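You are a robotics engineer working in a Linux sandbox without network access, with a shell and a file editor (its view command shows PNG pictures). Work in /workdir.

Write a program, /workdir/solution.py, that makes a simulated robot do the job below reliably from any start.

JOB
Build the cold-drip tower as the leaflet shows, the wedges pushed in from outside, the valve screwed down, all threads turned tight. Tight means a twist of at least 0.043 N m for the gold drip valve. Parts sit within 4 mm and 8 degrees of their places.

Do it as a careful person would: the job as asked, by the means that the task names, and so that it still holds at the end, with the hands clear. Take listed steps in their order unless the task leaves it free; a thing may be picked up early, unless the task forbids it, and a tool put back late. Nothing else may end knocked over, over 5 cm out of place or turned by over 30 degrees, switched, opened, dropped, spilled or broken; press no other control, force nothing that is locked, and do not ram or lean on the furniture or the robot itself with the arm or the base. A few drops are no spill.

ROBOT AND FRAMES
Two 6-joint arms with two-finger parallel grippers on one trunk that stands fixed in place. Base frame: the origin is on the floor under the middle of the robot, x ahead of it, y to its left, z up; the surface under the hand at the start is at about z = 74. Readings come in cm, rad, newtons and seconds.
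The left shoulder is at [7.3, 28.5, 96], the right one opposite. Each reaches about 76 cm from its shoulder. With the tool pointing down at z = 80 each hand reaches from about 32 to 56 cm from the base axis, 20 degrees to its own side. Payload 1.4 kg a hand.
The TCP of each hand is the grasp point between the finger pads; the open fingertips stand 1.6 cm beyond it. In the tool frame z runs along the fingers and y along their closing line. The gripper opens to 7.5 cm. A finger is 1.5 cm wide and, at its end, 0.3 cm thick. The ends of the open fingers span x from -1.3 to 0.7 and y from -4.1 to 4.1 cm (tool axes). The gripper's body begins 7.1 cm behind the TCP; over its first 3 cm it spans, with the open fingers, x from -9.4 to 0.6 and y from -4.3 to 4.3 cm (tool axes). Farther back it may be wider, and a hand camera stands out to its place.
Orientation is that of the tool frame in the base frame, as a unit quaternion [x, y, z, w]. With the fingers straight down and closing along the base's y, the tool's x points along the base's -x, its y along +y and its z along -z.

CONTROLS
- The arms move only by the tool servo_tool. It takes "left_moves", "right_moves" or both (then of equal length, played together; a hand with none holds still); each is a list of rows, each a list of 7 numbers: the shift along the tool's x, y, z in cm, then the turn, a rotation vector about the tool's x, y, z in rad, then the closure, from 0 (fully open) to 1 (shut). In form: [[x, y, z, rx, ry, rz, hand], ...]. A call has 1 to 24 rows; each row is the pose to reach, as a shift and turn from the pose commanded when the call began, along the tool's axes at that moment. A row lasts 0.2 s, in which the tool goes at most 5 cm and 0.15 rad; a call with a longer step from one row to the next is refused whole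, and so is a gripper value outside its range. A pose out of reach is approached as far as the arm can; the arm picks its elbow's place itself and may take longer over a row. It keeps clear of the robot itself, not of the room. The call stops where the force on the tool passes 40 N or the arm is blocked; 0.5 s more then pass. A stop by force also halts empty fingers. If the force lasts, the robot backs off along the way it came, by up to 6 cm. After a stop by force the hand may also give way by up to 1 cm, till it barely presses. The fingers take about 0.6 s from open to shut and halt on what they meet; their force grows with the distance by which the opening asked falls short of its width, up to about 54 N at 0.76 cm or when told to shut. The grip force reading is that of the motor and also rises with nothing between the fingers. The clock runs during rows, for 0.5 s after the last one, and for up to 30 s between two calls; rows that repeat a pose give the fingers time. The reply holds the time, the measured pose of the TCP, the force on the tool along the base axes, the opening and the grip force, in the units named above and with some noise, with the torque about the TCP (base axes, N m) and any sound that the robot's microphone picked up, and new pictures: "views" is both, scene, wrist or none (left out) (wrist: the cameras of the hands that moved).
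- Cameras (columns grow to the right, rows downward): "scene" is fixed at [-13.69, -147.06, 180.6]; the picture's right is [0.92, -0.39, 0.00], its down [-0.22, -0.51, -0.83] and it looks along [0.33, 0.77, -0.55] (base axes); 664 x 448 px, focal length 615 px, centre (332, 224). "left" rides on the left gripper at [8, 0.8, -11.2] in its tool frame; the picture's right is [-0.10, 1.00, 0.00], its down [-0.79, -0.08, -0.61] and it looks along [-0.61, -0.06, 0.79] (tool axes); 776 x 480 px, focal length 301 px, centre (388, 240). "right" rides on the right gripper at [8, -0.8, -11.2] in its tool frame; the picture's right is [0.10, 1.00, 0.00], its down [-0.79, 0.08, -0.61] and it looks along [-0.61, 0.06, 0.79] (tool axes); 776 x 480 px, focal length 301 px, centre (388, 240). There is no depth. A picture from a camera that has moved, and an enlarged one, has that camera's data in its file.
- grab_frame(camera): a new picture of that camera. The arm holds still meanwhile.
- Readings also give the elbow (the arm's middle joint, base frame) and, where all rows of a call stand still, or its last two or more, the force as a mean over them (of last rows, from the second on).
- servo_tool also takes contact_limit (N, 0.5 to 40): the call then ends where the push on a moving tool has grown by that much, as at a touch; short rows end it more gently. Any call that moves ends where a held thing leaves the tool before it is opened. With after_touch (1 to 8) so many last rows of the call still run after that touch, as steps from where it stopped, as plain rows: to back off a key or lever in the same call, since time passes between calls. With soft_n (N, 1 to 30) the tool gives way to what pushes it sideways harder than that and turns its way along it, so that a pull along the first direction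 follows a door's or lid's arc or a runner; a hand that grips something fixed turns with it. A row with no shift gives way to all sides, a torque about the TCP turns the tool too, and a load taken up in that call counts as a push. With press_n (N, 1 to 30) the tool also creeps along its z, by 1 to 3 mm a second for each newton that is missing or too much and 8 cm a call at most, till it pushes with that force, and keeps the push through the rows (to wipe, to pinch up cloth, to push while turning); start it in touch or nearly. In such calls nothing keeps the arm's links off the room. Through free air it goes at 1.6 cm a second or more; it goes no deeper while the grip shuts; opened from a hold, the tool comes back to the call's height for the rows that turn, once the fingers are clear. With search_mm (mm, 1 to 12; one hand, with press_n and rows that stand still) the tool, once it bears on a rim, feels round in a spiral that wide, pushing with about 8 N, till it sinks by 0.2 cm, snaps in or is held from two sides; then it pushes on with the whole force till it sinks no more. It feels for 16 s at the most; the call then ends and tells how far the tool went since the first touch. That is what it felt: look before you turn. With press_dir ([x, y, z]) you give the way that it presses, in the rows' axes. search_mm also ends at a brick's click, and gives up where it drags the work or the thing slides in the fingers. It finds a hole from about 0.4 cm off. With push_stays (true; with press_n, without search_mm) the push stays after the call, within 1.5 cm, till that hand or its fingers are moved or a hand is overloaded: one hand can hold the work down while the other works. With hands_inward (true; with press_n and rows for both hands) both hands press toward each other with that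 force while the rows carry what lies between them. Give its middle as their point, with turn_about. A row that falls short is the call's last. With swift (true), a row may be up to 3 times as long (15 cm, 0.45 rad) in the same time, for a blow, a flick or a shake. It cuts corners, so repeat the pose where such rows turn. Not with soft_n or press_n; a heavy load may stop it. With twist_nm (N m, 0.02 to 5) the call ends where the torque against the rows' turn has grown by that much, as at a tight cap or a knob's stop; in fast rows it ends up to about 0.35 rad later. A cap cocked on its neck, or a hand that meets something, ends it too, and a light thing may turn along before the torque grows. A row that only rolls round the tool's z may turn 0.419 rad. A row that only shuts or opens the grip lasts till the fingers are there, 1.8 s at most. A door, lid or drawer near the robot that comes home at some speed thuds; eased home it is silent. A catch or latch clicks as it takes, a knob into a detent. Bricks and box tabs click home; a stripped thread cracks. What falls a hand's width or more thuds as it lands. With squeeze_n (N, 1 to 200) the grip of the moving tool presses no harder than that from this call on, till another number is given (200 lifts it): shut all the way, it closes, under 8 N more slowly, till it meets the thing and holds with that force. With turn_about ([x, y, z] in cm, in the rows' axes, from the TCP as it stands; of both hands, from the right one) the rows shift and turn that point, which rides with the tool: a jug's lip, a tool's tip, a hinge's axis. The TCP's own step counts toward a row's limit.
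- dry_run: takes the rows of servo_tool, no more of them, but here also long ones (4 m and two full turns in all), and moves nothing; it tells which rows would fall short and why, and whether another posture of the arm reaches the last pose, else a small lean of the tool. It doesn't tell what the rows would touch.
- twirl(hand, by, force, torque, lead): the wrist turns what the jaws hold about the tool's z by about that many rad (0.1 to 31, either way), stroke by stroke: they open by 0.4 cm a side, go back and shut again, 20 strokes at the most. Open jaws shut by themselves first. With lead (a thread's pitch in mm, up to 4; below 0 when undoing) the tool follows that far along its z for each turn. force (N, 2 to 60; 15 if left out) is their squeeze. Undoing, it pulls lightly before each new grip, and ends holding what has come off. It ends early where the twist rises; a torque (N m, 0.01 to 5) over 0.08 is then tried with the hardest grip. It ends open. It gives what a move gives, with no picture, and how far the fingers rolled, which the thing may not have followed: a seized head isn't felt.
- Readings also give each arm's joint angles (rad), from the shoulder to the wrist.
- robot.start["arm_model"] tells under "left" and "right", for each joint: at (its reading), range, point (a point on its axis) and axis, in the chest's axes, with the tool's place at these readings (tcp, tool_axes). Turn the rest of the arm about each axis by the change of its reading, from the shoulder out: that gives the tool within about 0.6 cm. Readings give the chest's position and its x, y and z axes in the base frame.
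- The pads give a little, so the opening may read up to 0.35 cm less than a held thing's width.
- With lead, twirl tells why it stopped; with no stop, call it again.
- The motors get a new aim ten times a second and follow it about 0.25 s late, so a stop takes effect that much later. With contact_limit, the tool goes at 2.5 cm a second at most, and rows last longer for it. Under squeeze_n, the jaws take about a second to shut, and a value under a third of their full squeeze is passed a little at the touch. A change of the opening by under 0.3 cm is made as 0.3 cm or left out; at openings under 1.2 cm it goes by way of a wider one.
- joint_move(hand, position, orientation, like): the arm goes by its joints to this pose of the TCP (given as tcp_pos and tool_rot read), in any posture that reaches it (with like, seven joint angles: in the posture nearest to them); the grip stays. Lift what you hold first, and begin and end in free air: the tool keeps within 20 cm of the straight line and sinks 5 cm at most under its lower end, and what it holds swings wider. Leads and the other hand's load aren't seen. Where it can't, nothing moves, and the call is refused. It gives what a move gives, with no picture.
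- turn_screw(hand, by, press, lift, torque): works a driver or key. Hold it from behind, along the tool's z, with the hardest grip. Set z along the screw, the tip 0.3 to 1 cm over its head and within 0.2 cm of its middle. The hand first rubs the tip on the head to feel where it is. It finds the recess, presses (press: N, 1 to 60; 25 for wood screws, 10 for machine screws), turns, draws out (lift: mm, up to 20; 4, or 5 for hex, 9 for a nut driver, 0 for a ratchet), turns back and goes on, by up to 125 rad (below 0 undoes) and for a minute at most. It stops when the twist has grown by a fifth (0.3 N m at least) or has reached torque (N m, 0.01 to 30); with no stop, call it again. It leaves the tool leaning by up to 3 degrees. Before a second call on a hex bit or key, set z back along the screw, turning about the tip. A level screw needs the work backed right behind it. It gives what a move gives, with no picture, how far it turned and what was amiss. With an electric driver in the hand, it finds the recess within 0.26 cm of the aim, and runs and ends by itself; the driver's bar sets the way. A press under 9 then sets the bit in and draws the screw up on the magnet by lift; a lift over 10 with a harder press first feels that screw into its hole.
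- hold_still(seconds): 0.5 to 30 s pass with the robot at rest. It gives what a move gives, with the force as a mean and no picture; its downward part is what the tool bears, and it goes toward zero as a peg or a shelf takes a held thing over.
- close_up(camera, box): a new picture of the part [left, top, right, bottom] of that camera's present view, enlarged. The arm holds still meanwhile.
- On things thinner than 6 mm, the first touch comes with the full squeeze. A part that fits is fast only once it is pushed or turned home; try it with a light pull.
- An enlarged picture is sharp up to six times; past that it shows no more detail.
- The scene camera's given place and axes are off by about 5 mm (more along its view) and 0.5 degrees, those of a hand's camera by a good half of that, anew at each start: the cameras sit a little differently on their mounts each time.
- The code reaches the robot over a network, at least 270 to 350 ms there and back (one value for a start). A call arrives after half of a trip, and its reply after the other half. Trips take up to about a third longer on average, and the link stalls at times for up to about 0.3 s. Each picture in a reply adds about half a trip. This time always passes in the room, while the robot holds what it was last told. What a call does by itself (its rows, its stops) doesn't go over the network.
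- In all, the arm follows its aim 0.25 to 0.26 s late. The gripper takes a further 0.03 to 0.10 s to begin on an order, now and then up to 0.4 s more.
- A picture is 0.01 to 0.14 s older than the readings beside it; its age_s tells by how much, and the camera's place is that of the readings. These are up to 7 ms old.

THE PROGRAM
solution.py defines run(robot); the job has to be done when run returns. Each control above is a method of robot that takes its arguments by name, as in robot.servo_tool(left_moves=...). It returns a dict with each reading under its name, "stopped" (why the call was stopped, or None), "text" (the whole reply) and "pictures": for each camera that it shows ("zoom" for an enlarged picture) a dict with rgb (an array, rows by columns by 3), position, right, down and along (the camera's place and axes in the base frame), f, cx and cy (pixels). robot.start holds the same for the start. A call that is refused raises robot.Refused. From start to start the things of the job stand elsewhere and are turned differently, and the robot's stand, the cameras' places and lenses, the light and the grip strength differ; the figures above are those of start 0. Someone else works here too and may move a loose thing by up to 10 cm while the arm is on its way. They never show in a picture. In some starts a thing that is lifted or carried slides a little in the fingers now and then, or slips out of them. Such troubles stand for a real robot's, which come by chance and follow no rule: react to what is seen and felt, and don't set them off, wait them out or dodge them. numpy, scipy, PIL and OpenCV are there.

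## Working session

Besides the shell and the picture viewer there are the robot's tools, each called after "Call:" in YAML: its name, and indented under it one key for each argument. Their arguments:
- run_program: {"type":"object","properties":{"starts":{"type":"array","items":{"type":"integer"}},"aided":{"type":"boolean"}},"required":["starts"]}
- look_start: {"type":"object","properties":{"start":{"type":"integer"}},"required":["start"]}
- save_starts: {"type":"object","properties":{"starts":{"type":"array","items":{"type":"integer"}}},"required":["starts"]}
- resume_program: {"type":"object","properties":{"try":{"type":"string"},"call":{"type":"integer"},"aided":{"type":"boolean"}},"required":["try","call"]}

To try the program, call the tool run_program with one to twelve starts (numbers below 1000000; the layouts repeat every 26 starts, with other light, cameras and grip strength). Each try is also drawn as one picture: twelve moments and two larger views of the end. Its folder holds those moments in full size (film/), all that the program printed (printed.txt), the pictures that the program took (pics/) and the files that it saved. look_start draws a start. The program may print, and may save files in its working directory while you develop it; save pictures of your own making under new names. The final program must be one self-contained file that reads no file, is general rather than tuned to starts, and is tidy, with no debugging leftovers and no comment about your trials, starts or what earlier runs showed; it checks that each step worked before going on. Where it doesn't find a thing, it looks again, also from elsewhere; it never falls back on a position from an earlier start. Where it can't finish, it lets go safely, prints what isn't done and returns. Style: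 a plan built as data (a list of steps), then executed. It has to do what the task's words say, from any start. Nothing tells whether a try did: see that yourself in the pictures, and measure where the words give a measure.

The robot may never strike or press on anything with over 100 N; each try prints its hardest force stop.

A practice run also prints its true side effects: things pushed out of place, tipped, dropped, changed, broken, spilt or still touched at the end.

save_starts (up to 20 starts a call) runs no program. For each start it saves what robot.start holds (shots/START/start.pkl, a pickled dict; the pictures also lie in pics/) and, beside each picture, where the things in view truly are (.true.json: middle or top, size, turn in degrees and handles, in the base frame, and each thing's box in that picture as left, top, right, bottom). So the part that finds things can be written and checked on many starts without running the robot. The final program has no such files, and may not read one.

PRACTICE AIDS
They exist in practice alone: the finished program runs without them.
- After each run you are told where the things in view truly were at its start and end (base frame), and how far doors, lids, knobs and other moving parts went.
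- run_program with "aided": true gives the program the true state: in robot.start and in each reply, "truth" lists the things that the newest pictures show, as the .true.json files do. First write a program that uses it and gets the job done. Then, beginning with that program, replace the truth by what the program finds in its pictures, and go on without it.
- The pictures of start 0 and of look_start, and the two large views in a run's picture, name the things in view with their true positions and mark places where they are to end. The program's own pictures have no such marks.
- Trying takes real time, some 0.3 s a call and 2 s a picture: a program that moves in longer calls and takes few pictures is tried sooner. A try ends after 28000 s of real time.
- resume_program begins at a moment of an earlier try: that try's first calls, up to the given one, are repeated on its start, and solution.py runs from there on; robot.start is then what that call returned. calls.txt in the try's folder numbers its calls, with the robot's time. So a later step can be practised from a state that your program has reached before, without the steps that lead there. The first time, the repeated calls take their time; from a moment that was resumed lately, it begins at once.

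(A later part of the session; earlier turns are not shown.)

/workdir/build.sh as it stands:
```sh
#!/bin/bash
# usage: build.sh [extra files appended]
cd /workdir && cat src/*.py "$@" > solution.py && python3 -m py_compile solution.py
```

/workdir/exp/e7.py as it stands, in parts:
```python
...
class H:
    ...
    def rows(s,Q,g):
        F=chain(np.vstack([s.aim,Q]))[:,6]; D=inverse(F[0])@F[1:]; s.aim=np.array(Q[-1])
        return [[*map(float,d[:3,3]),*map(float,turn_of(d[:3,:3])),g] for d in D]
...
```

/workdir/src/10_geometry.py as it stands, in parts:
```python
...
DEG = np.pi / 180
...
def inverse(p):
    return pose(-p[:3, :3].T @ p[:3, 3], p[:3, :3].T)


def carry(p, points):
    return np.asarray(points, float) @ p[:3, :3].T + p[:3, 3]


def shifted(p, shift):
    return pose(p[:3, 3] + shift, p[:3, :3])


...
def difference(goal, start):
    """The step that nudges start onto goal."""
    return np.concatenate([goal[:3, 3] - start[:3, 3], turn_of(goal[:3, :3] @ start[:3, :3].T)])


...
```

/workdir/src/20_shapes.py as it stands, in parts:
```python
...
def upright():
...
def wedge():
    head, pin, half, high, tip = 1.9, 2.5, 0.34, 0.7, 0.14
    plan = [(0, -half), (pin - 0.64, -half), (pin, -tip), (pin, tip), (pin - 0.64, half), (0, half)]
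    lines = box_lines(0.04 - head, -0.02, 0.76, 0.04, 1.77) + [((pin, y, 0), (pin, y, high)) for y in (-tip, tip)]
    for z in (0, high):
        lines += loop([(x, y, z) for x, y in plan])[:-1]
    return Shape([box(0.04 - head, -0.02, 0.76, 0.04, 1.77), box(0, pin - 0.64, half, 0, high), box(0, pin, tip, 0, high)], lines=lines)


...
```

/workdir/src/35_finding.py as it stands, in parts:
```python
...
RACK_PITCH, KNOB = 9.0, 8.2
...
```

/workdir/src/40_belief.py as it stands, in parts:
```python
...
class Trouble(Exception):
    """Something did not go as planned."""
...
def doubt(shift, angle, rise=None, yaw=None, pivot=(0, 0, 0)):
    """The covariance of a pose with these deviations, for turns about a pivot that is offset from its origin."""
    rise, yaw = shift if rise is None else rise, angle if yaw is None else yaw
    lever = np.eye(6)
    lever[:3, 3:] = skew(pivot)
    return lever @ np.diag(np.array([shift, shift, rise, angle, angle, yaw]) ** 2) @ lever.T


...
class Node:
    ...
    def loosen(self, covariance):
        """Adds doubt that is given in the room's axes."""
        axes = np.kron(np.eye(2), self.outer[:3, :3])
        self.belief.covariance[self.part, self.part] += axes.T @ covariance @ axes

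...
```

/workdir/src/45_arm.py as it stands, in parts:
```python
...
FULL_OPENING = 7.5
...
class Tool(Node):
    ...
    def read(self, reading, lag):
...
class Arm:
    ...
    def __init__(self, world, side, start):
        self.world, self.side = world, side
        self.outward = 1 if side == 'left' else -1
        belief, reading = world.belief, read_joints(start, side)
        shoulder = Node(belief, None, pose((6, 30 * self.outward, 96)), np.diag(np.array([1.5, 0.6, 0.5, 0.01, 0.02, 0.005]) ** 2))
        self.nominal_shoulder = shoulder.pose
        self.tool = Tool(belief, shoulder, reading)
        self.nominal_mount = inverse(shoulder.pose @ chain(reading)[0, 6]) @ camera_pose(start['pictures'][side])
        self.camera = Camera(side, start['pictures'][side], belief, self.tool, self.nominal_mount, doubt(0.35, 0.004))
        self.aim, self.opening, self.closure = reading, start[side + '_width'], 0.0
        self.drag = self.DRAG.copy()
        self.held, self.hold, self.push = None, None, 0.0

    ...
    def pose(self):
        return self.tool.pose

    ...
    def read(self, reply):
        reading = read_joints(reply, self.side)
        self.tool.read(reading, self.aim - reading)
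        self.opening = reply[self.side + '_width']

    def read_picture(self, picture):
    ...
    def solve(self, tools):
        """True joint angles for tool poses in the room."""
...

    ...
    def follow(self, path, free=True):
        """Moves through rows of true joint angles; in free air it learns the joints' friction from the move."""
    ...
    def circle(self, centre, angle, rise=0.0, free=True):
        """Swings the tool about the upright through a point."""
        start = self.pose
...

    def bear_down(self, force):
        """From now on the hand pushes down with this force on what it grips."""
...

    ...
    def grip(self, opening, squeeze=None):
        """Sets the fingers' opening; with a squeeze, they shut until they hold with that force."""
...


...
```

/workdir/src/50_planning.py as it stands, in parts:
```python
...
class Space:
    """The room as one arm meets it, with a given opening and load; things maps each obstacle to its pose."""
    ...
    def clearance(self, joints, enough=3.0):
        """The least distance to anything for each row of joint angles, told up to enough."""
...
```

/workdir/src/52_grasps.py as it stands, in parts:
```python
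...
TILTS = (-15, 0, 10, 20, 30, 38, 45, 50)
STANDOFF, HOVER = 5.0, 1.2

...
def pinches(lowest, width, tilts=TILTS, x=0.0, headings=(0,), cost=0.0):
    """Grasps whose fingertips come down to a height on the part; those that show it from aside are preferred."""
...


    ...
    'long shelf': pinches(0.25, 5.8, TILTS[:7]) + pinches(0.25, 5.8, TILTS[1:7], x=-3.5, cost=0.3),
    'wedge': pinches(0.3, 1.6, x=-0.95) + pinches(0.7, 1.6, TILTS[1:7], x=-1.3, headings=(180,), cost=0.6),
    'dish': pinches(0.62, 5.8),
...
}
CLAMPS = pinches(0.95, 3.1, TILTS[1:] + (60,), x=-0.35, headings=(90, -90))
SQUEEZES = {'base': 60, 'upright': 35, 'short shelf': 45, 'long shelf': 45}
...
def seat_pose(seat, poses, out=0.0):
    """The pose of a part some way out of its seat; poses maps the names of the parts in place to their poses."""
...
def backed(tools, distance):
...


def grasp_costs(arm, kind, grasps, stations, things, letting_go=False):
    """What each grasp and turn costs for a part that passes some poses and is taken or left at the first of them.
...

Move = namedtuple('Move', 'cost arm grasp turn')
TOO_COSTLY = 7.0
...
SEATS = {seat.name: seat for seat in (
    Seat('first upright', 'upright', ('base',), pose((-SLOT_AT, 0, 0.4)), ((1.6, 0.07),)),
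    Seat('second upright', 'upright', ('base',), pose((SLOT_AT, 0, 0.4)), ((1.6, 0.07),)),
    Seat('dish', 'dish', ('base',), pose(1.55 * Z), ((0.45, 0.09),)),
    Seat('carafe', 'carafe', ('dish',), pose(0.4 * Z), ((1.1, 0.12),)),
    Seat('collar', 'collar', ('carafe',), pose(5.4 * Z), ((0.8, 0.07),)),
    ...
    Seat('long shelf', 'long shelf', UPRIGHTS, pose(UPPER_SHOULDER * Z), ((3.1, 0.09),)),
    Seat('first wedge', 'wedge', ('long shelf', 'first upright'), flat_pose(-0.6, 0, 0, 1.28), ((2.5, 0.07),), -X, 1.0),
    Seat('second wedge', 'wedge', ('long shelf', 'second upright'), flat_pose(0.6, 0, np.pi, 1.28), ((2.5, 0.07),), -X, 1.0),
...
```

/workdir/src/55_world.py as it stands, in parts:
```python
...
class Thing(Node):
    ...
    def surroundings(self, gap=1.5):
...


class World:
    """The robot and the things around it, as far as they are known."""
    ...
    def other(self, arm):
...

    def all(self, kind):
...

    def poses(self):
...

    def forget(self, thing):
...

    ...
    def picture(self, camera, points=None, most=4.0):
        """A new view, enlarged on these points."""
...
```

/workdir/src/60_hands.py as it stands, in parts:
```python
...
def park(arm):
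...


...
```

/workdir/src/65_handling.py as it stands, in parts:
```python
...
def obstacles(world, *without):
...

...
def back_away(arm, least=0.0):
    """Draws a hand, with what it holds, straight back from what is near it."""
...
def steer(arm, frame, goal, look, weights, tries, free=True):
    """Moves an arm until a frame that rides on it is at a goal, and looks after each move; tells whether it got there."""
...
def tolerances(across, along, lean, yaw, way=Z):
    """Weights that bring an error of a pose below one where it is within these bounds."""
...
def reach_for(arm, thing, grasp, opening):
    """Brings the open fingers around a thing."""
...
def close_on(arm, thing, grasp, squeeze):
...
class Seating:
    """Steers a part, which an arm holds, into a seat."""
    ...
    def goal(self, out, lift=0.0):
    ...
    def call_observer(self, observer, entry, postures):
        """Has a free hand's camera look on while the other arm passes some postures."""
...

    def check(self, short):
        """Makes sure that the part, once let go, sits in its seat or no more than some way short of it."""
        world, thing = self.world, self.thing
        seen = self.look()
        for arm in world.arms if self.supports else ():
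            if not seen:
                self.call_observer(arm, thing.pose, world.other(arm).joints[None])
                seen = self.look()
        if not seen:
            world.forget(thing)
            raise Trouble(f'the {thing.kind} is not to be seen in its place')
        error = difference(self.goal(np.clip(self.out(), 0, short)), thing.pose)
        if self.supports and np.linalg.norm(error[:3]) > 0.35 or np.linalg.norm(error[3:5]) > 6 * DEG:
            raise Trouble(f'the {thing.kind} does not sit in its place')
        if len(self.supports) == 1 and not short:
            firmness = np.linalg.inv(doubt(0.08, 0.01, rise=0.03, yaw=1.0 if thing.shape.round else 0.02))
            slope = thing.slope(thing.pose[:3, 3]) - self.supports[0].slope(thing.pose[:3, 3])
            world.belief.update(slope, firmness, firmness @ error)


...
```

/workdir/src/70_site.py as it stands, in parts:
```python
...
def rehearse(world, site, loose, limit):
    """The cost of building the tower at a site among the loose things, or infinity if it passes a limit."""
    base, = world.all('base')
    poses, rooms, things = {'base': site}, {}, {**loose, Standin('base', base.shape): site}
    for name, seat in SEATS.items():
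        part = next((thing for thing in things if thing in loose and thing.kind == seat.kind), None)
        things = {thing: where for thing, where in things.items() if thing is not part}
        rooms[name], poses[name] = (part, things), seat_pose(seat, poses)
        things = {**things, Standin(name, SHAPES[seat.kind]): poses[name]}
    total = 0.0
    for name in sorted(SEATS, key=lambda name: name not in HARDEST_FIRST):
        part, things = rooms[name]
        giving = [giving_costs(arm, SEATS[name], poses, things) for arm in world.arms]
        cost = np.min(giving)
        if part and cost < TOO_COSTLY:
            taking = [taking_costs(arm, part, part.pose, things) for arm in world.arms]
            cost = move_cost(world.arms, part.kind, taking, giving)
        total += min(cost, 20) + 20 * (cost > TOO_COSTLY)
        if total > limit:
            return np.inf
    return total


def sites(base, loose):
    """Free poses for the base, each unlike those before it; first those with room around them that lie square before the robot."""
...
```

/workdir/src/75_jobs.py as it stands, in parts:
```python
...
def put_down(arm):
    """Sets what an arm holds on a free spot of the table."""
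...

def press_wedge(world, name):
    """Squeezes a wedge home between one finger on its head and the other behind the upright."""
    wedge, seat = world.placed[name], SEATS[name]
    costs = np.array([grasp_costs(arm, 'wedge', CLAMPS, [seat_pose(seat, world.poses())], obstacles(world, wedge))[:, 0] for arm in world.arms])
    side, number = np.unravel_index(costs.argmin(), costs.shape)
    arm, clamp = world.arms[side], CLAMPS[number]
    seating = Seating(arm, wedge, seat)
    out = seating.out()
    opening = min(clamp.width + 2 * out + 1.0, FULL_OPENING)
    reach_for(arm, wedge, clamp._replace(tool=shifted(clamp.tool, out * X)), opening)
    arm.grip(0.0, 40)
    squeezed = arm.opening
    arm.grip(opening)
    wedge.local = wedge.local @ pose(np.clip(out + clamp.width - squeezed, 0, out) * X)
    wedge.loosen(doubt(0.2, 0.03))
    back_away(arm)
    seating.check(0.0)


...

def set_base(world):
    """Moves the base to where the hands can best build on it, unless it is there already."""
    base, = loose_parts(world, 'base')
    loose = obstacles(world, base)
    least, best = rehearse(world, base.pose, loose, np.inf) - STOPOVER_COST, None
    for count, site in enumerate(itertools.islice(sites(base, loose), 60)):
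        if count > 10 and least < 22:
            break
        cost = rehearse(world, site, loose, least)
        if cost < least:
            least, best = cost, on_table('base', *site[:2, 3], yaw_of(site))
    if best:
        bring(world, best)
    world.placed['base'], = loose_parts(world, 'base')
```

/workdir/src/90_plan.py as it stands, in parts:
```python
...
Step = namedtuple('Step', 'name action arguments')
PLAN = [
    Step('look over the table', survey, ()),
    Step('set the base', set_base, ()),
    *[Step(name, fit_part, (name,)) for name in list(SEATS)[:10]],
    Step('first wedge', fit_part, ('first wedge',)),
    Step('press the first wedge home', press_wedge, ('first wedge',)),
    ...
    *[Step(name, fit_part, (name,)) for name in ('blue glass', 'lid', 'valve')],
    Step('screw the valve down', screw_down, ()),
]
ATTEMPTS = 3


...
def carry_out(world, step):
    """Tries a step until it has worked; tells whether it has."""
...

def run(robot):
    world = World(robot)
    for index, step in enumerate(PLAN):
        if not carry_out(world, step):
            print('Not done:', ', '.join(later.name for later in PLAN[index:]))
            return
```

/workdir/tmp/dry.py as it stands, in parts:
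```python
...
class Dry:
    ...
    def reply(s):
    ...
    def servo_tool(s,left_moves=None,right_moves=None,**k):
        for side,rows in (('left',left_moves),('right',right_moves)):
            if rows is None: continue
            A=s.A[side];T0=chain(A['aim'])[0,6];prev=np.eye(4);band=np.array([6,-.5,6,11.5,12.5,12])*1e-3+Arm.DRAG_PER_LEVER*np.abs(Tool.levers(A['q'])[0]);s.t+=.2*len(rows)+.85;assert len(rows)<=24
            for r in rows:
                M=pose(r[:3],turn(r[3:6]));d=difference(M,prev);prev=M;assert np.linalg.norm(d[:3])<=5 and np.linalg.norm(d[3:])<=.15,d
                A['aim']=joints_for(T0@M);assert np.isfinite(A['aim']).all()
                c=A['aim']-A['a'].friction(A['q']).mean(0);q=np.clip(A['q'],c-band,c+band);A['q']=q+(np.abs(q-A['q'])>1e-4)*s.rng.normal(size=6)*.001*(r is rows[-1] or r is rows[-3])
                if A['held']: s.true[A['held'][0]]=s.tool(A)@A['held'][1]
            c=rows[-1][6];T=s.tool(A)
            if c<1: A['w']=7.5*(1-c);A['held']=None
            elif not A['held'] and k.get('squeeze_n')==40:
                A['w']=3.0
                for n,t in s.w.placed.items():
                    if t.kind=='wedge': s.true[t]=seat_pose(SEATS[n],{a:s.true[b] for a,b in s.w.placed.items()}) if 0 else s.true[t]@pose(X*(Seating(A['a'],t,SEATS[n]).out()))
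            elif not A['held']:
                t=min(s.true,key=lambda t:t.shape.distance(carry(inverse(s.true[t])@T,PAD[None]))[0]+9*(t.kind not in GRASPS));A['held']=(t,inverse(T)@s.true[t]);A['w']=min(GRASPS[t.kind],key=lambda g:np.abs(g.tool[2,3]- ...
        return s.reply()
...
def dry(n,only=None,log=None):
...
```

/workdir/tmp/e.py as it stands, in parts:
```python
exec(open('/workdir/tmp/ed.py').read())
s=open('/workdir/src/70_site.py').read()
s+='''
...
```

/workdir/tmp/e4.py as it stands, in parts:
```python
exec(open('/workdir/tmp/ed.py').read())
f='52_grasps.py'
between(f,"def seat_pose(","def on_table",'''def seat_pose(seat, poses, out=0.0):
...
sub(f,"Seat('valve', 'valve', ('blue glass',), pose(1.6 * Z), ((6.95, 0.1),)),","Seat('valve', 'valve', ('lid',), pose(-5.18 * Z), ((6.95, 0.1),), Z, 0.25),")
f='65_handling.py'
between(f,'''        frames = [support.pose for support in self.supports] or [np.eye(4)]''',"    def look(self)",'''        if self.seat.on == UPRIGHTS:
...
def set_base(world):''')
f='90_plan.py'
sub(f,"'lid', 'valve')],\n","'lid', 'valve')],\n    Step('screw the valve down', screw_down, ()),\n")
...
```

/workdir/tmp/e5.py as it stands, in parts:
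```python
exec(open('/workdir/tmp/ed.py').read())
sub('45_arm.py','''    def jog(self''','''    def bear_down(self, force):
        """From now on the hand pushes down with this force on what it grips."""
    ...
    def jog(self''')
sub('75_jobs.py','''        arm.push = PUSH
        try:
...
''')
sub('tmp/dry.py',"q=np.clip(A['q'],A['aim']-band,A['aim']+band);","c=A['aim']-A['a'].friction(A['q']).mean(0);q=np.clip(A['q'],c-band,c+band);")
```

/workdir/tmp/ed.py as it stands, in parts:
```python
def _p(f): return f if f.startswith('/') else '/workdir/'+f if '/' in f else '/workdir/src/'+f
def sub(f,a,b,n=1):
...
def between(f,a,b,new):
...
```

```bash
cd /workdir
cat > tmp/e6.py <<'EOF'
exec(open('/workdir/tmp/ed.py').read())
sub('20_shapes.py',"head, pin, half, high, tip = 1.9, 2.5,","head, pin, half, high, tip = 2.0, 2.4,")
f='52_grasps.py'
sub(f,"((2.5, 0.07),)","((2.4, 0.07),)",2)
sub(f,"x=-0.95)","x=-1.0)");sub(f,"x=-1.3, headings","x=-1.4, headings")
sub(f,"pinches(0.95, 3.1, TILTS[1:] + (60,), x=-0.35,","pinches(0.95, 3.2, TILTS[1:] + (60,), x=-0.4,")
f='45_arm.py'
sub(f,"        self.opening = reply[self.side + '_width']\n","        self.opening, self.twist = reply[self.side + '_width'], reply[self.side + '_torque'][2]\n")
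sub(f,"self.held, self.hold, self.push = None, None, 0.0","self.held, self.hold, self.push, self.twist = None, None, 0.0, 0.0")
f='75_jobs.py'
s=open('/workdir/src/'+f).read();i=s.index('def press_wedge');j=s.index('def set_base')
open('/workdir/src/'+f,'w').write(s[:i]+s[j:])
open('/workdir/src/80_fasteners.py','w').write('''

# ---------------------------------------------------------------- the wedges and the valve

KNOB_OPENING, PITCH = 5.0, 0.1
KNOB_SQUEEZE, KNOB_PUSH, TIGHT = 20, 10, 0.043


def press_wedge(world, name):
    """Squeezes a wedge home between one finger on its head and the other behind the upright."""
    wedge, seat = world.placed[name], SEATS[name]
    costs = np.array([clamping_costs(arm, seat_pose(seat, world.poses()), obstacles(world, wedge)) for arm in world.arms])
    side, number = np.unravel_index(costs.argmin(), costs.shape)
    arm, clamp = world.arms[side], CLAMPS[number]
    seating = Seating(arm, wedge, seat)
    out = max(seating.out(), 0)
    opening = min(clamp.width + 2 * out + 1.4, FULL_OPENING)
    reach_for(arm, wedge, clamp._replace(tool=shifted(clamp.tool, out * X)), opening)
    arm.grip(0.0, 40)
    wedge.local = wedge.local @ pose(np.clip(out + clamp.width - arm.opening, 0, out) * X)
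    wedge.loosen(doubt(0.2, 0.03))
    arm.grip(opening)
    back_away(arm)
    seating.check(0.0)
    if seating.out() > 0.15:
        raise Trouble('the wedge is not home')


def see_to_wedge(world, name):
    """Looks whether a wedge is still home, and presses it back if it has worked loose."""
    wedge = world.placed[name]
    seating = Seating(min(world.arms, key=lambda arm: np.linalg.norm(arm.nominal_shoulder[:3, 3] - wedge.middle)), wedge, SEATS[name])
    wedge.loosen(doubt(0.1, 0.02))
    if not seating.look_from_aside() or seating.out() > 0.15:
        press_wedge(world, name)


def screw_down(world):
    """Turns the valve, stroke by stroke, until it sinks no more and the twist has grown.

    The hand pushes down as it turns, so that the glass holds in its shelf until the twist is well over what is due."""
    valve, lid = world.placed['valve'], world.placed['lid']
    _, arm, grasp, span = best_stroke(world.arms, valve.pose, obstacles(world, valve, lid))

    def look():
        view = world.picture(arm.camera, np.vstack([lid.surroundings(1.0), carry(valve.pose, 10 * Z)]))
        if not all([world.follow(view, lid), world.follow(view, valve)]):
            raise Trouble('the valve is not to be seen')
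        return (inverse(lid.pose @ SEATS['valve'].local) @ valve.pose)[2, 3]

    def stroke():
        knob = carry(valve.pose, KNOB * Z)
        close_on(arm, valve, grasp, KNOB_SQUEEZE)
        try:
            arm.bear_down(KNOB_PUSH)
            arm.circle(knob, -span, free=False)
            twists.append(arm.twist)
        finally:
            arm.bear_down(0.0)
        arm.grip(KNOB_OPENING)
        arm.circle(knob, span, rise=0.5)
        world.placed['base'].loosen(doubt(0.1, 1e-3, rise=1e-3, yaw=0.01))
        valve.loosen(doubt(0.05, 0.01))
        look()
        steer(arm, arm.tool, lambda: valve.pose @ grasp.tool, look, tolerances(0.25, 0.15, 0.05, 0.1), 3)

    reach_for(arm, valve, grasp, KNOB_OPENING)
    heights, twists, idle = [look()], [], 0
    while idle < 6 and len(twists) * span < 14 * np.pi:
        stroke()
        heights.append(look())
        idle = idle + 1 if heights[-2] - heights[-1] < 0.6 * PITCH * span / (2 * np.pi) else 0
        grown = twists[-1] - np.median(twists[:-idle - 1] or twists)
        if idle and heights[-1] < 0.0 and (grown > 1.5 * TIGHT or idle > 2):
            return back_away(arm)
    raise Trouble('the valve does not run down its thread')
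''')
f='52_grasps.py'
sub(f,'''Move = namedtuple(''','''def clamping_costs(arm, wedge, things):
    return grasp_costs(arm, 'wedge', CLAMPS, [wedge], things)[:, 0]


def best_stroke(arms, valve, things):
    """The cost, the arm, the grasp and the angle of the best way to turn the knob of a valve at a pose."""
    options, step = [], 10
    for arm, tilt in itertools.product(arms, (10, 20, 30, 40, 50, 60)):
        grasps = pinches(7.45, 2.6, [tilt], headings=range(0, -480, -step))
        tools = valve @ np.array([grasp.tool for grasp in grasps])
        joints = arm.solve(np.array([tools, pose(0.8 * Z) @ tools, backed(tools, 3.0)]))
        margin = arm.margin(joints).min(0)
        fine = margin > 0.1
        if fine.any():
            fine[fine] = Space(arm, things, KNOB_OPENING).clearance(joints[0, fine]) > 1.5
        for first in range(360 // step):
            span = max(np.cumprod(fine[first:first + 13]).sum() - 1, 0) * step
            options.append((240 / (span + 10) + tilt / 60 - min(margin[first], 0.4), arm, grasps[first], span * DEG))
    return min(options, key=lambda option: option[0])


Move = namedtuple(''')
sub(f,"STANDOFF, HOVER = 5.0, 1.2","STANDOFF, HOVER, KNOB_OPENING = 5.0, 1.2, 5.0")
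sub('80_fasteners.py',"KNOB_OPENING, PITCH = 5.0, 0.1\nKNOB_SQUEEZE, KNOB_PUSH, TIGHT = 20, 10, 0.043","KNOB_SQUEEZE, KNOB_PUSH = 20, 10\nPITCH, TIGHT = 0.1, 0.043")
f='65_handling.py'
sub(f,'''    def check(self, short):''','''    def look_from_aside(self):
        """Takes one hand's camera, and if need be the other's, to where it sees the part; tells whether one did."""
        for arm in (self.arm, self.world.other(self.arm)):
            self.call_observer(arm, self.thing.pose, self.world.other(arm).joints[None])
            if self.look():
                return True
        return False

    def check(self, short):''')
between(f,"        seen = self.look()\n        for arm in world.arms if","        error = difference(self.goal(np.clip",'''        if not (self.look() or self.supports and self.look_from_aside()):
            if thing not in world.placed.values():
                world.forget(thing)
            raise Trouble(f'the {thing.kind} is not to be seen in its place')
''')
f='90_plan.py'
sub(f,"screw_down, ()),\n","""screw_down, ()),
    Step('see to the first wedge', see_to_wedge, ('first wedge',)),
    Step('see to the second wedge', see_to_wedge, ('second wedge',)),
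""")
between(f,"def run(robot):",None,'''def clear_hands(world):
    """Sets down what the hands hold and takes them away from the work."""
    for arm in world.arms:
        for action in (recover, put_down) if arm.held else ():
            carry_out(world, Step('put down what is held', lambda _: arm.held and put_down(arm), ()))
        carry_out(world, Step(f'clear the {arm.side} hand', lambda _: park(arm), ()))


def run(robot):
    world = World(robot)
    done = sum(1 for _ in itertools.takewhile(lambda step: carry_out(world, step), PLAN))
    for arm in sorted(world.arms, key=lambda arm: not arm.held):
        carry_out(world, Step(f'clear the {arm.side} hand', clear_hand, (arm,)))
    if done < len(PLAN):
        print('Not done:', ', '.join(step.name for step in PLAN[done:]))
''')
between(f,"def clear_hands(world):","def run(robot)",'''def clear_hand(world, arm):
    """Sets down what a hand holds and takes it away from the work."""
    if arm.held:
        put_down(arm)
    back_away(arm)
    park(arm)


''')
f='70_site.py'
sub(f,'''        if total > limit:
            return np.inf
    return total
''','''        if total > limit:
            return np.inf
    for name in ('first wedge', 'second wedge'):
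        total += min(np.min([clamping_costs(arm, poses[name], rooms[name][1]) for arm in world.arms]), 20)
    return total + best_stroke(world.arms, poses['valve'], rooms['lid'][1])[0]
''')
sub('75_jobs.py',"least < 22","least < 27")
sub('tmp/dry.py',"A['w']=3.0","A['w']=3.1")
sub('tmp/dry.py',"""            if c<1: A['w']""","""            if A['a'].push and A['held'] and abs(rows[-1][5])>.3: V=A['held'][0];s.true[V]=shifted(s.true[V],-.033*Z*((inverse(s.true[s.w.placed['lid']])@s.true[V])[2,3]>-5.25));A['held']=(V,inverse(T)@s.true[V])
            if c<1: A['w']""")
EOF
python3 tmp/e6.py; ./build.sh exp/h.py; python3 tmp/dry.py 0 1; grep -E "STEP|SNAP|TROU" tmp/dry0.txt | tail -12 | cut -c1-150; grep -c "circle -" tmp/dry0.txt
```

```text
0: robot 1928s pics 525 cpu 35s ['screw the valve down']
1: robot 1935s pics 520 cpu 36s []
screw the valve down: the valve does not run down its thread
screw the valve down: the valve does not run down its thread
screw the valve down: the valve does not run down its thread
screw the valve down: the valve does not run down its thread
 673 1086.0 SNAP press the second wedge home cpu 29
 673 1086.0 STEP blue glass
 715 1159.5 SNAP blue glass cpu 30
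 715 1159.5 STEP lid
 758 1233.6 SNAP lid cpu 31
 758 1233.6 STEP valve
 810 1320.0 SNAP valve cpu 32
 810 1320.0 STEP screw the valve down
 894 1500.6 TROUBLE the valve does not run down its thread
1018 1761.0 TROUBLE the valve does not run down its thread
1101 1927.6 TROUBLE the valve does not run down its thread
1101 1927.6 SNAP screw the valve down cpu 34
25
```

```bash
cd /workdir && wc -l src/*.py && ls runs | tail -20 && df -h . | tail -1
```

```text
   111 src/10_geometry.py
    54 src/15_kinematics.py
   211 src/20_shapes.py
   203 src/30_vision.py
   124 src/35_finding.py
   107 src/40_belief.py
   276 src/45_arm.py
   105 src/50_planning.py
   155 src/52_grasps.py
   236 src/55_world.py
    76 src/60_hands.py
   343 src/65_handling.py
    67 src/70_site.py
    92 src/75_jobs.py
    76 src/80_fasteners.py
    58 src/90_plan.py
  2294 total
016_start19
016_start2
016_start3
016_start6
016_start8
016_start9
018_start0
019_start1
020_start1
021_start1
021_start2
022_start1
022_start2
023_start1
024_start1
025_start0
025_start1
026_start1
027_start0
028_start0
/dev/vda        252G  4.4G   77G   6% /
```

```bash
cd /workdir && cat exp/h.py && cat src/90_plan.py && cat src/80_fasteners.py
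```

```text
# ---- development harness
import pickle,os,time,glob,io,traceback
class _P(pickle.Pickler):
    def persistent_id(s,o):
        if isinstance(o,type) and globals().get(o.__name__) is o: return ('c',o.__name__)
        if isinstance(o,Shape):
            for k,v in SHAPES.items():
                if v is o: return ('s',k)
        if o is _S.get('robot'): return ('r','')
class _U(pickle.Unpickler):
    def persistent_load(s,p): return globals()[p[1]] if p[0]=='c' else SHAPES[p[1]] if p[0]=='s' else _S.get('robot')
_S={'robot':object(),'n':0,'t':0.0,'truth':{}}
def load_world(f):
    w=_U(open(f,'rb')).load()
    for a in w.arms:
        a.__dict__.pop('friction',None)
        if not hasattr(a,'drag'): a.drag=Arm.DRAG.copy()
        a.push=0.0
    return w
def note(*a):
    if 'log' in _S: print('%4d %6.1f'%(_S['n'],_S['t']),*[np.round(x,2) if isinstance(x,(np.ndarray,float)) else x for x in a],file=_S['log'],flush=True)
def snapshot(world,tag):
    world.call('hold_still',seconds=0.5);_P(open('w_%04d_%s_%.1f.pkl'%(_S['n'],tag.replace(' ','-'),_S['t']),'wb')).dump(world);note('SNAP',tag,'cpu %.0f'%time.process_time())
def _wrap(owner,name):
    def deco(f):
        old=globals()[name] if owner is None else getattr(owner,name);new=lambda *a,**k:f(old,*a,**k)
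        if owner is None: globals()[name]=new
        else: setattr(owner,name,new)
    return deco
@_wrap(World,'call')
def _(old,w,control,**k):
    _S['n']+=1;r=old(w,control,**k);_S['t']=r.get('time',_S['t']);_S['reply']=r if 'left_force' in r else _S.get('reply')
    if 'obs' in _S and 'left_force' in r: pickle.dump(('call',_S['n'],control,{x:y for x,y in k.items() if 'moves' not in x},{x:y for x,y in r.items() if x not in('pictures','text','truth')},[a.aim for a in w.arms],[a.pose for a in w.arms]),_S['obs'])
    if r.get('stopped') or r.get('sound'): note('!!',control,r.get('stopped'),r.get('sound'))
    if r.get('truth') and r.get('pictures'): _S['T']=r['truth']['things'] if isinstance(r['truth'],dict) and 'things' in r['truth'] else r['truth']
    if 'obs' in _S and r.get('truth') and r.get('pictures'): pickle.dump(('truth',_S['n'],r['truth']),_S['obs'])
    return r
@_wrap(World,'view')
def _(old,w,camera,picture):
    v=old(w,camera,picture);v.n=_S['n']
    if 'obs' in _S: pickle.dump(('view',v.n,camera.name,cv2.imencode('.png',v.mask)[1],v.balls.astype(np.float32)),_S['obs'])
    return v
@_wrap(World,'fit')
def _(old,w,view,shape,where,cov,ignored=None):
    r=old(w,view,shape,where,cov,ignored);_S['fit']=r[0];_S['cov']=cov;return r
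@_wrap(World,'observe')
def _(old,w,view,thing,*a,**k):
    b=thing.pose;cam=view.source.pose;sol=[(t.kind,t.pose.astype(np.float32)) for t in w.things if t is not thing];r=old(w,view,thing,*a,**k);f=_S['fit']
    if 'obs' in _S: pickle.dump(('obs',view.n,thing.kind,r,cam,b,tuple(f),_S['cov'],sol),_S['obs']);_S['obs'].flush()
    return r
@_wrap(Trouble,'__init__')
def _(old,e,*a):
    old(e,*a);note('TROUBLE',*a)
@_wrap(None,'carry_out')
def _(old,w,step):
    note('STEP',step.name);r=old(w,step)
    w.dev_done=getattr(w,'dev_done',[])+[step.name]*bool(r);snapshot(w,step.name);return r
def run(robot,_run=run,_World=World):
    global PLAN
    _S.update(robot=robot,log=open('log.txt','w'),obs=open('obs.pkl','wb'),t=robot.start['time']);np.set_printoptions(suppress=True,linewidth=200)
    if 'ONLY' in globals(): PLAN=[s for i,s in enumerate(PLAN) if i in ONLY]
    if robot.start['time']>0:
        F=glob.glob(os.getcwd()+'/../*_start%s/w_*.pkl'%os.getcwd().split('_start')[1].split('_')[0]);F=[f for f in F if abs(float(f[:-4].split('_')[-1])-robot.start['time'])<0.3 and ('FROM' not in globals() or FROM in f)]
        f=sorted(F)[-1];w=load_world(f);_S['n']=int(os.path.basename(f)[2:6]);note('RESUME',f)
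        for a in w.arms: a.read(robot.start)
        PLAN=[s for s in PLAN if s.name not in w.dev_done]
        World.__new__=lambda cls,*a:w;World.__init__=lambda *a:None
    try: _run(robot)
    except Exception:
        note(traceback.format_exc());print("EXC")
@_wrap(None,'steer')
def _(old,arm,frame,goal,look,tol,tries,free=True):
    def look2():
        look();e=difference(goal(),frame.pose);r=_S.get('reply') or {}
        note('  steer',arm.side[0],getattr(frame,'kind','tool'),'z%.2f'%(frame.pose[2,3]-74),np.round(e[:3]*10,1),np.round(e[3:]*1000).astype(int),'x%.1f'%np.abs(tol@e).max(),'F',r.get(arm.side+'_force'),'w',arm.opening,_S.pop('seen',''))
    return old(arm,frame,goal,look2,tol,tries,free)
@_wrap(World,'observe')
def _(old,w,view,thing,*a,**k):
    r=old(w,view,thing,*a,**k);_S['seen']=(_S.get('seen','')+' %s:%s%s'%(view.source.name[0],thing.kind[:3],'-' if r is None else '%d%s'%(_S['fit'].support*100,'' if r else '!')))[-70:];return r
@_wrap(None,'pick')
def _(old,thing,move):
    note('PICK',thing.kind,move.arm.side,'cost',move.cost,'tilt %.0f'%(np.arccos(-move.grasp.tool[2,2])/DEG),thing.middle);old(thing,move);note('  held',difference(thing.local,inverse(move.grasp.tool))*[10,10,10,1e3,1e3,1e3],'w',move.arm.opening)
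@_wrap(Seating,'approach')
def _(old,s):
    note('PLACE',s.seat.name);old(s);note('  cams',[c.pose[:3,3].round().tolist() for c in s.cameras])
@_wrap(Seating,'check')
def _(old,s,short):
    try: old(s,short)
    finally: note('  check',np.round(difference(s.goal(0),s.thing.pose)*[10,10,10,1e3,1e3,1e3],1),_S.pop('seen','')[-30:])
@_wrap(Seating,'drop_through')
def _(old,s,gate,*a):
    r=old(s,gate,*a);note('  DROP',s.seat.kind,r,'gate',gate,'out',s.out(),np.round(difference(s.goal(s.out()),s.thing.pose)[:2]*10,1),_S.pop('seen','')[-40:]);return r
@_wrap(Arm,'circle')
def _(old,a,c,angle,*b,**k):
    p=a.pose;old(a,c,angle,*b,**k);r=_S['reply'];w=a.world;e=difference(a.pose,about(c,Z*angle)@p)
    T={t['name'].split()[-1]:(t['yaw'],t['centre'][2]) for t in _S.get('T',[]) if t['name'] in('gold drip valve','tall blue water glass','round walnut lid')}
    note('  circle %.0f'%(angle/DEG),(e[:3]*10).round(1),(e[3:]*1000).round(),'F',r[a.side+'_force'],r[a.side+'_torque'],'w',a.opening,'out %.3f'%((inverse(w.placed['lid'].pose)@w.placed['valve'].pose)[2,3]+5.18),T if angle<0 else '')


# ---------------------------------------------------------------- the plan

Step = namedtuple('Step', 'name action arguments')
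PLAN = [
    Step('look over the table', survey, ()),
    Step('set the base', set_base, ()),
    *[Step(name, fit_part, (name,)) for name in list(SEATS)[:10]],
    Step('first wedge', fit_part, ('first wedge',)),
    Step('press the first wedge home', press_wedge, ('first wedge',)),
    Step('second wedge', fit_part, ('second wedge',)),
    Step('press the second wedge home', press_wedge, ('second wedge',)),
    *[Step(name, fit_part, (name,)) for name in ('blue glass', 'lid', 'valve')],
    Step('screw the valve down', screw_down, ()),
    Step('see to the first wedge', see_to_wedge, ('first wedge',)),
    Step('see to the second wedge', see_to_wedge, ('second wedge',)),
]
ATTEMPTS = 3


def recover(world):
    """Brings the hands into a state from which a step can begin anew."""
    for arm in world.arms:
        if arm.has_lost_hold():
            world.forget(arm.held)
            arm.held = None
        back_away(arm, least=0 if arm.held else 8)


def carry_out(world, step):
    """Tries a step until it has worked; tells whether it has."""
    for attempt in range(ATTEMPTS):
        try:
            if attempt:
                recover(world)
            step.action(world, *step.arguments)
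            return True
        except Trouble as trouble:
            print(f'{step.name}: {trouble}')
    return False


def clear_hand(world, arm):
    """Sets down what a hand holds and takes it away from the work."""
    if arm.held:
        put_down(arm)
    back_away(arm)
    park(arm)


def run(robot):
    world = World(robot)
    done = sum(1 for _ in itertools.takewhile(lambda step: carry_out(world, step), PLAN))
    for arm in sorted(world.arms, key=lambda arm: not arm.held):
        carry_out(world, Step(f'clear the {arm.side} hand', clear_hand, (arm,)))
    if done < len(PLAN):
        print('Not done:', ', '.join(step.name for step in PLAN[done:]))


# ---------------------------------------------------------------- the wedges and the valve

KNOB_SQUEEZE, KNOB_PUSH = 20, 10
PITCH, TIGHT = 0.1, 0.043


def press_wedge(world, name):
    """Squeezes a wedge home between one finger on its head and the other behind the upright."""
    wedge, seat = world.placed[name], SEATS[name]
    costs = np.array([clamping_costs(arm, seat_pose(seat, world.poses()), obstacles(world, wedge)) for arm in world.arms])
    side, number = np.unravel_index(costs.argmin(), costs.shape)
    arm, clamp = world.arms[side], CLAMPS[number]
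    seating = Seating(arm, wedge, seat)
    out = max(seating.out(), 0)
    opening = min(clamp.width + 2 * out + 1.4, FULL_OPENING)
    reach_for(arm, wedge, clamp._replace(tool=shifted(clamp.tool, out * X)), opening)
    arm.grip(0.0, 40)
    wedge.local = wedge.local @ pose(np.clip(out + clamp.width - arm.opening, 0, out) * X)
    wedge.loosen(doubt(0.2, 0.03))
    arm.grip(opening)
    back_away(arm)
    seating.check(0.0)
    if seating.out() > 0.15:
        raise Trouble('the wedge is not home')


def see_to_wedge(world, name):
    """Looks whether a wedge is still home, and presses it back if it has worked loose."""
    wedge = world.placed[name]
    seating = Seating(min(world.arms, key=lambda arm: np.linalg.norm(arm.nominal_shoulder[:3, 3] - wedge.middle)), wedge, SEATS[name])
    wedge.loosen(doubt(0.1, 0.02))
    if not seating.look_from_aside() or seating.out() > 0.15:
        press_wedge(world, name)


def screw_down(world):
    """Turns the valve, stroke by stroke, until it sinks no more and the twist has grown.

    The hand pushes down as it turns, so that the glass holds in its shelf until the twist is well over what is due."""
    valve, lid = world.placed['valve'], world.placed['lid']
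    _, arm, grasp, span = best_stroke(world.arms, valve.pose, obstacles(world, valve, lid))

    def look():
        view = world.picture(arm.camera, np.vstack([lid.surroundings(1.0), carry(valve.pose, 10 * Z)]))
        if not all([world.follow(view, lid), world.follow(view, valve)]):
            raise Trouble('the valve is not to be seen')
        return (inverse(lid.pose @ SEATS['valve'].local) @ valve.pose)[2, 3]

    def stroke():
        knob = carry(valve.pose, KNOB * Z)
        close_on(arm, valve, grasp, KNOB_SQUEEZE)
        try:
            arm.bear_down(KNOB_PUSH)
            arm.circle(knob, -span, free=False)
            twists.append(arm.twist)
        finally:
            arm.bear_down(0.0)
        arm.grip(KNOB_OPENING)
        arm.circle(knob, span, rise=0.5)
        world.placed['base'].loosen(doubt(0.1, 1e-3, rise=1e-3, yaw=0.01))
        valve.loosen(doubt(0.05, 0.01))
        look()
        steer(arm, arm.tool, lambda: valve.pose @ grasp.tool, look, tolerances(0.25, 0.15, 0.05, 0.1), 3)

    reach_for(arm, valve, grasp, KNOB_OPENING)
    heights, twists, idle = [look()], [], 0
    while idle < 6 and len(twists) * span < 14 * np.pi:
        stroke()
        heights.append(look())
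        idle = idle + 1 if heights[-2] - heights[-1] < 0.6 * PITCH * span / (2 * np.pi) else 0
        grown = twists[-1] - np.median(twists[:-idle - 1] or twists)
        if idle and heights[-1] < 0.0 and (grown > 1.5 * TIGHT or idle > 2):
            return back_away(arm)
    raise Trouble('the valve does not run down its thread')
```

```bash
cd /workdir && ./build.sh exp/h.py && python3 -c "import ast;ast.parse(open('solution.py').read())" && wc -l solution.py
```

```text
2393 solution.py
```

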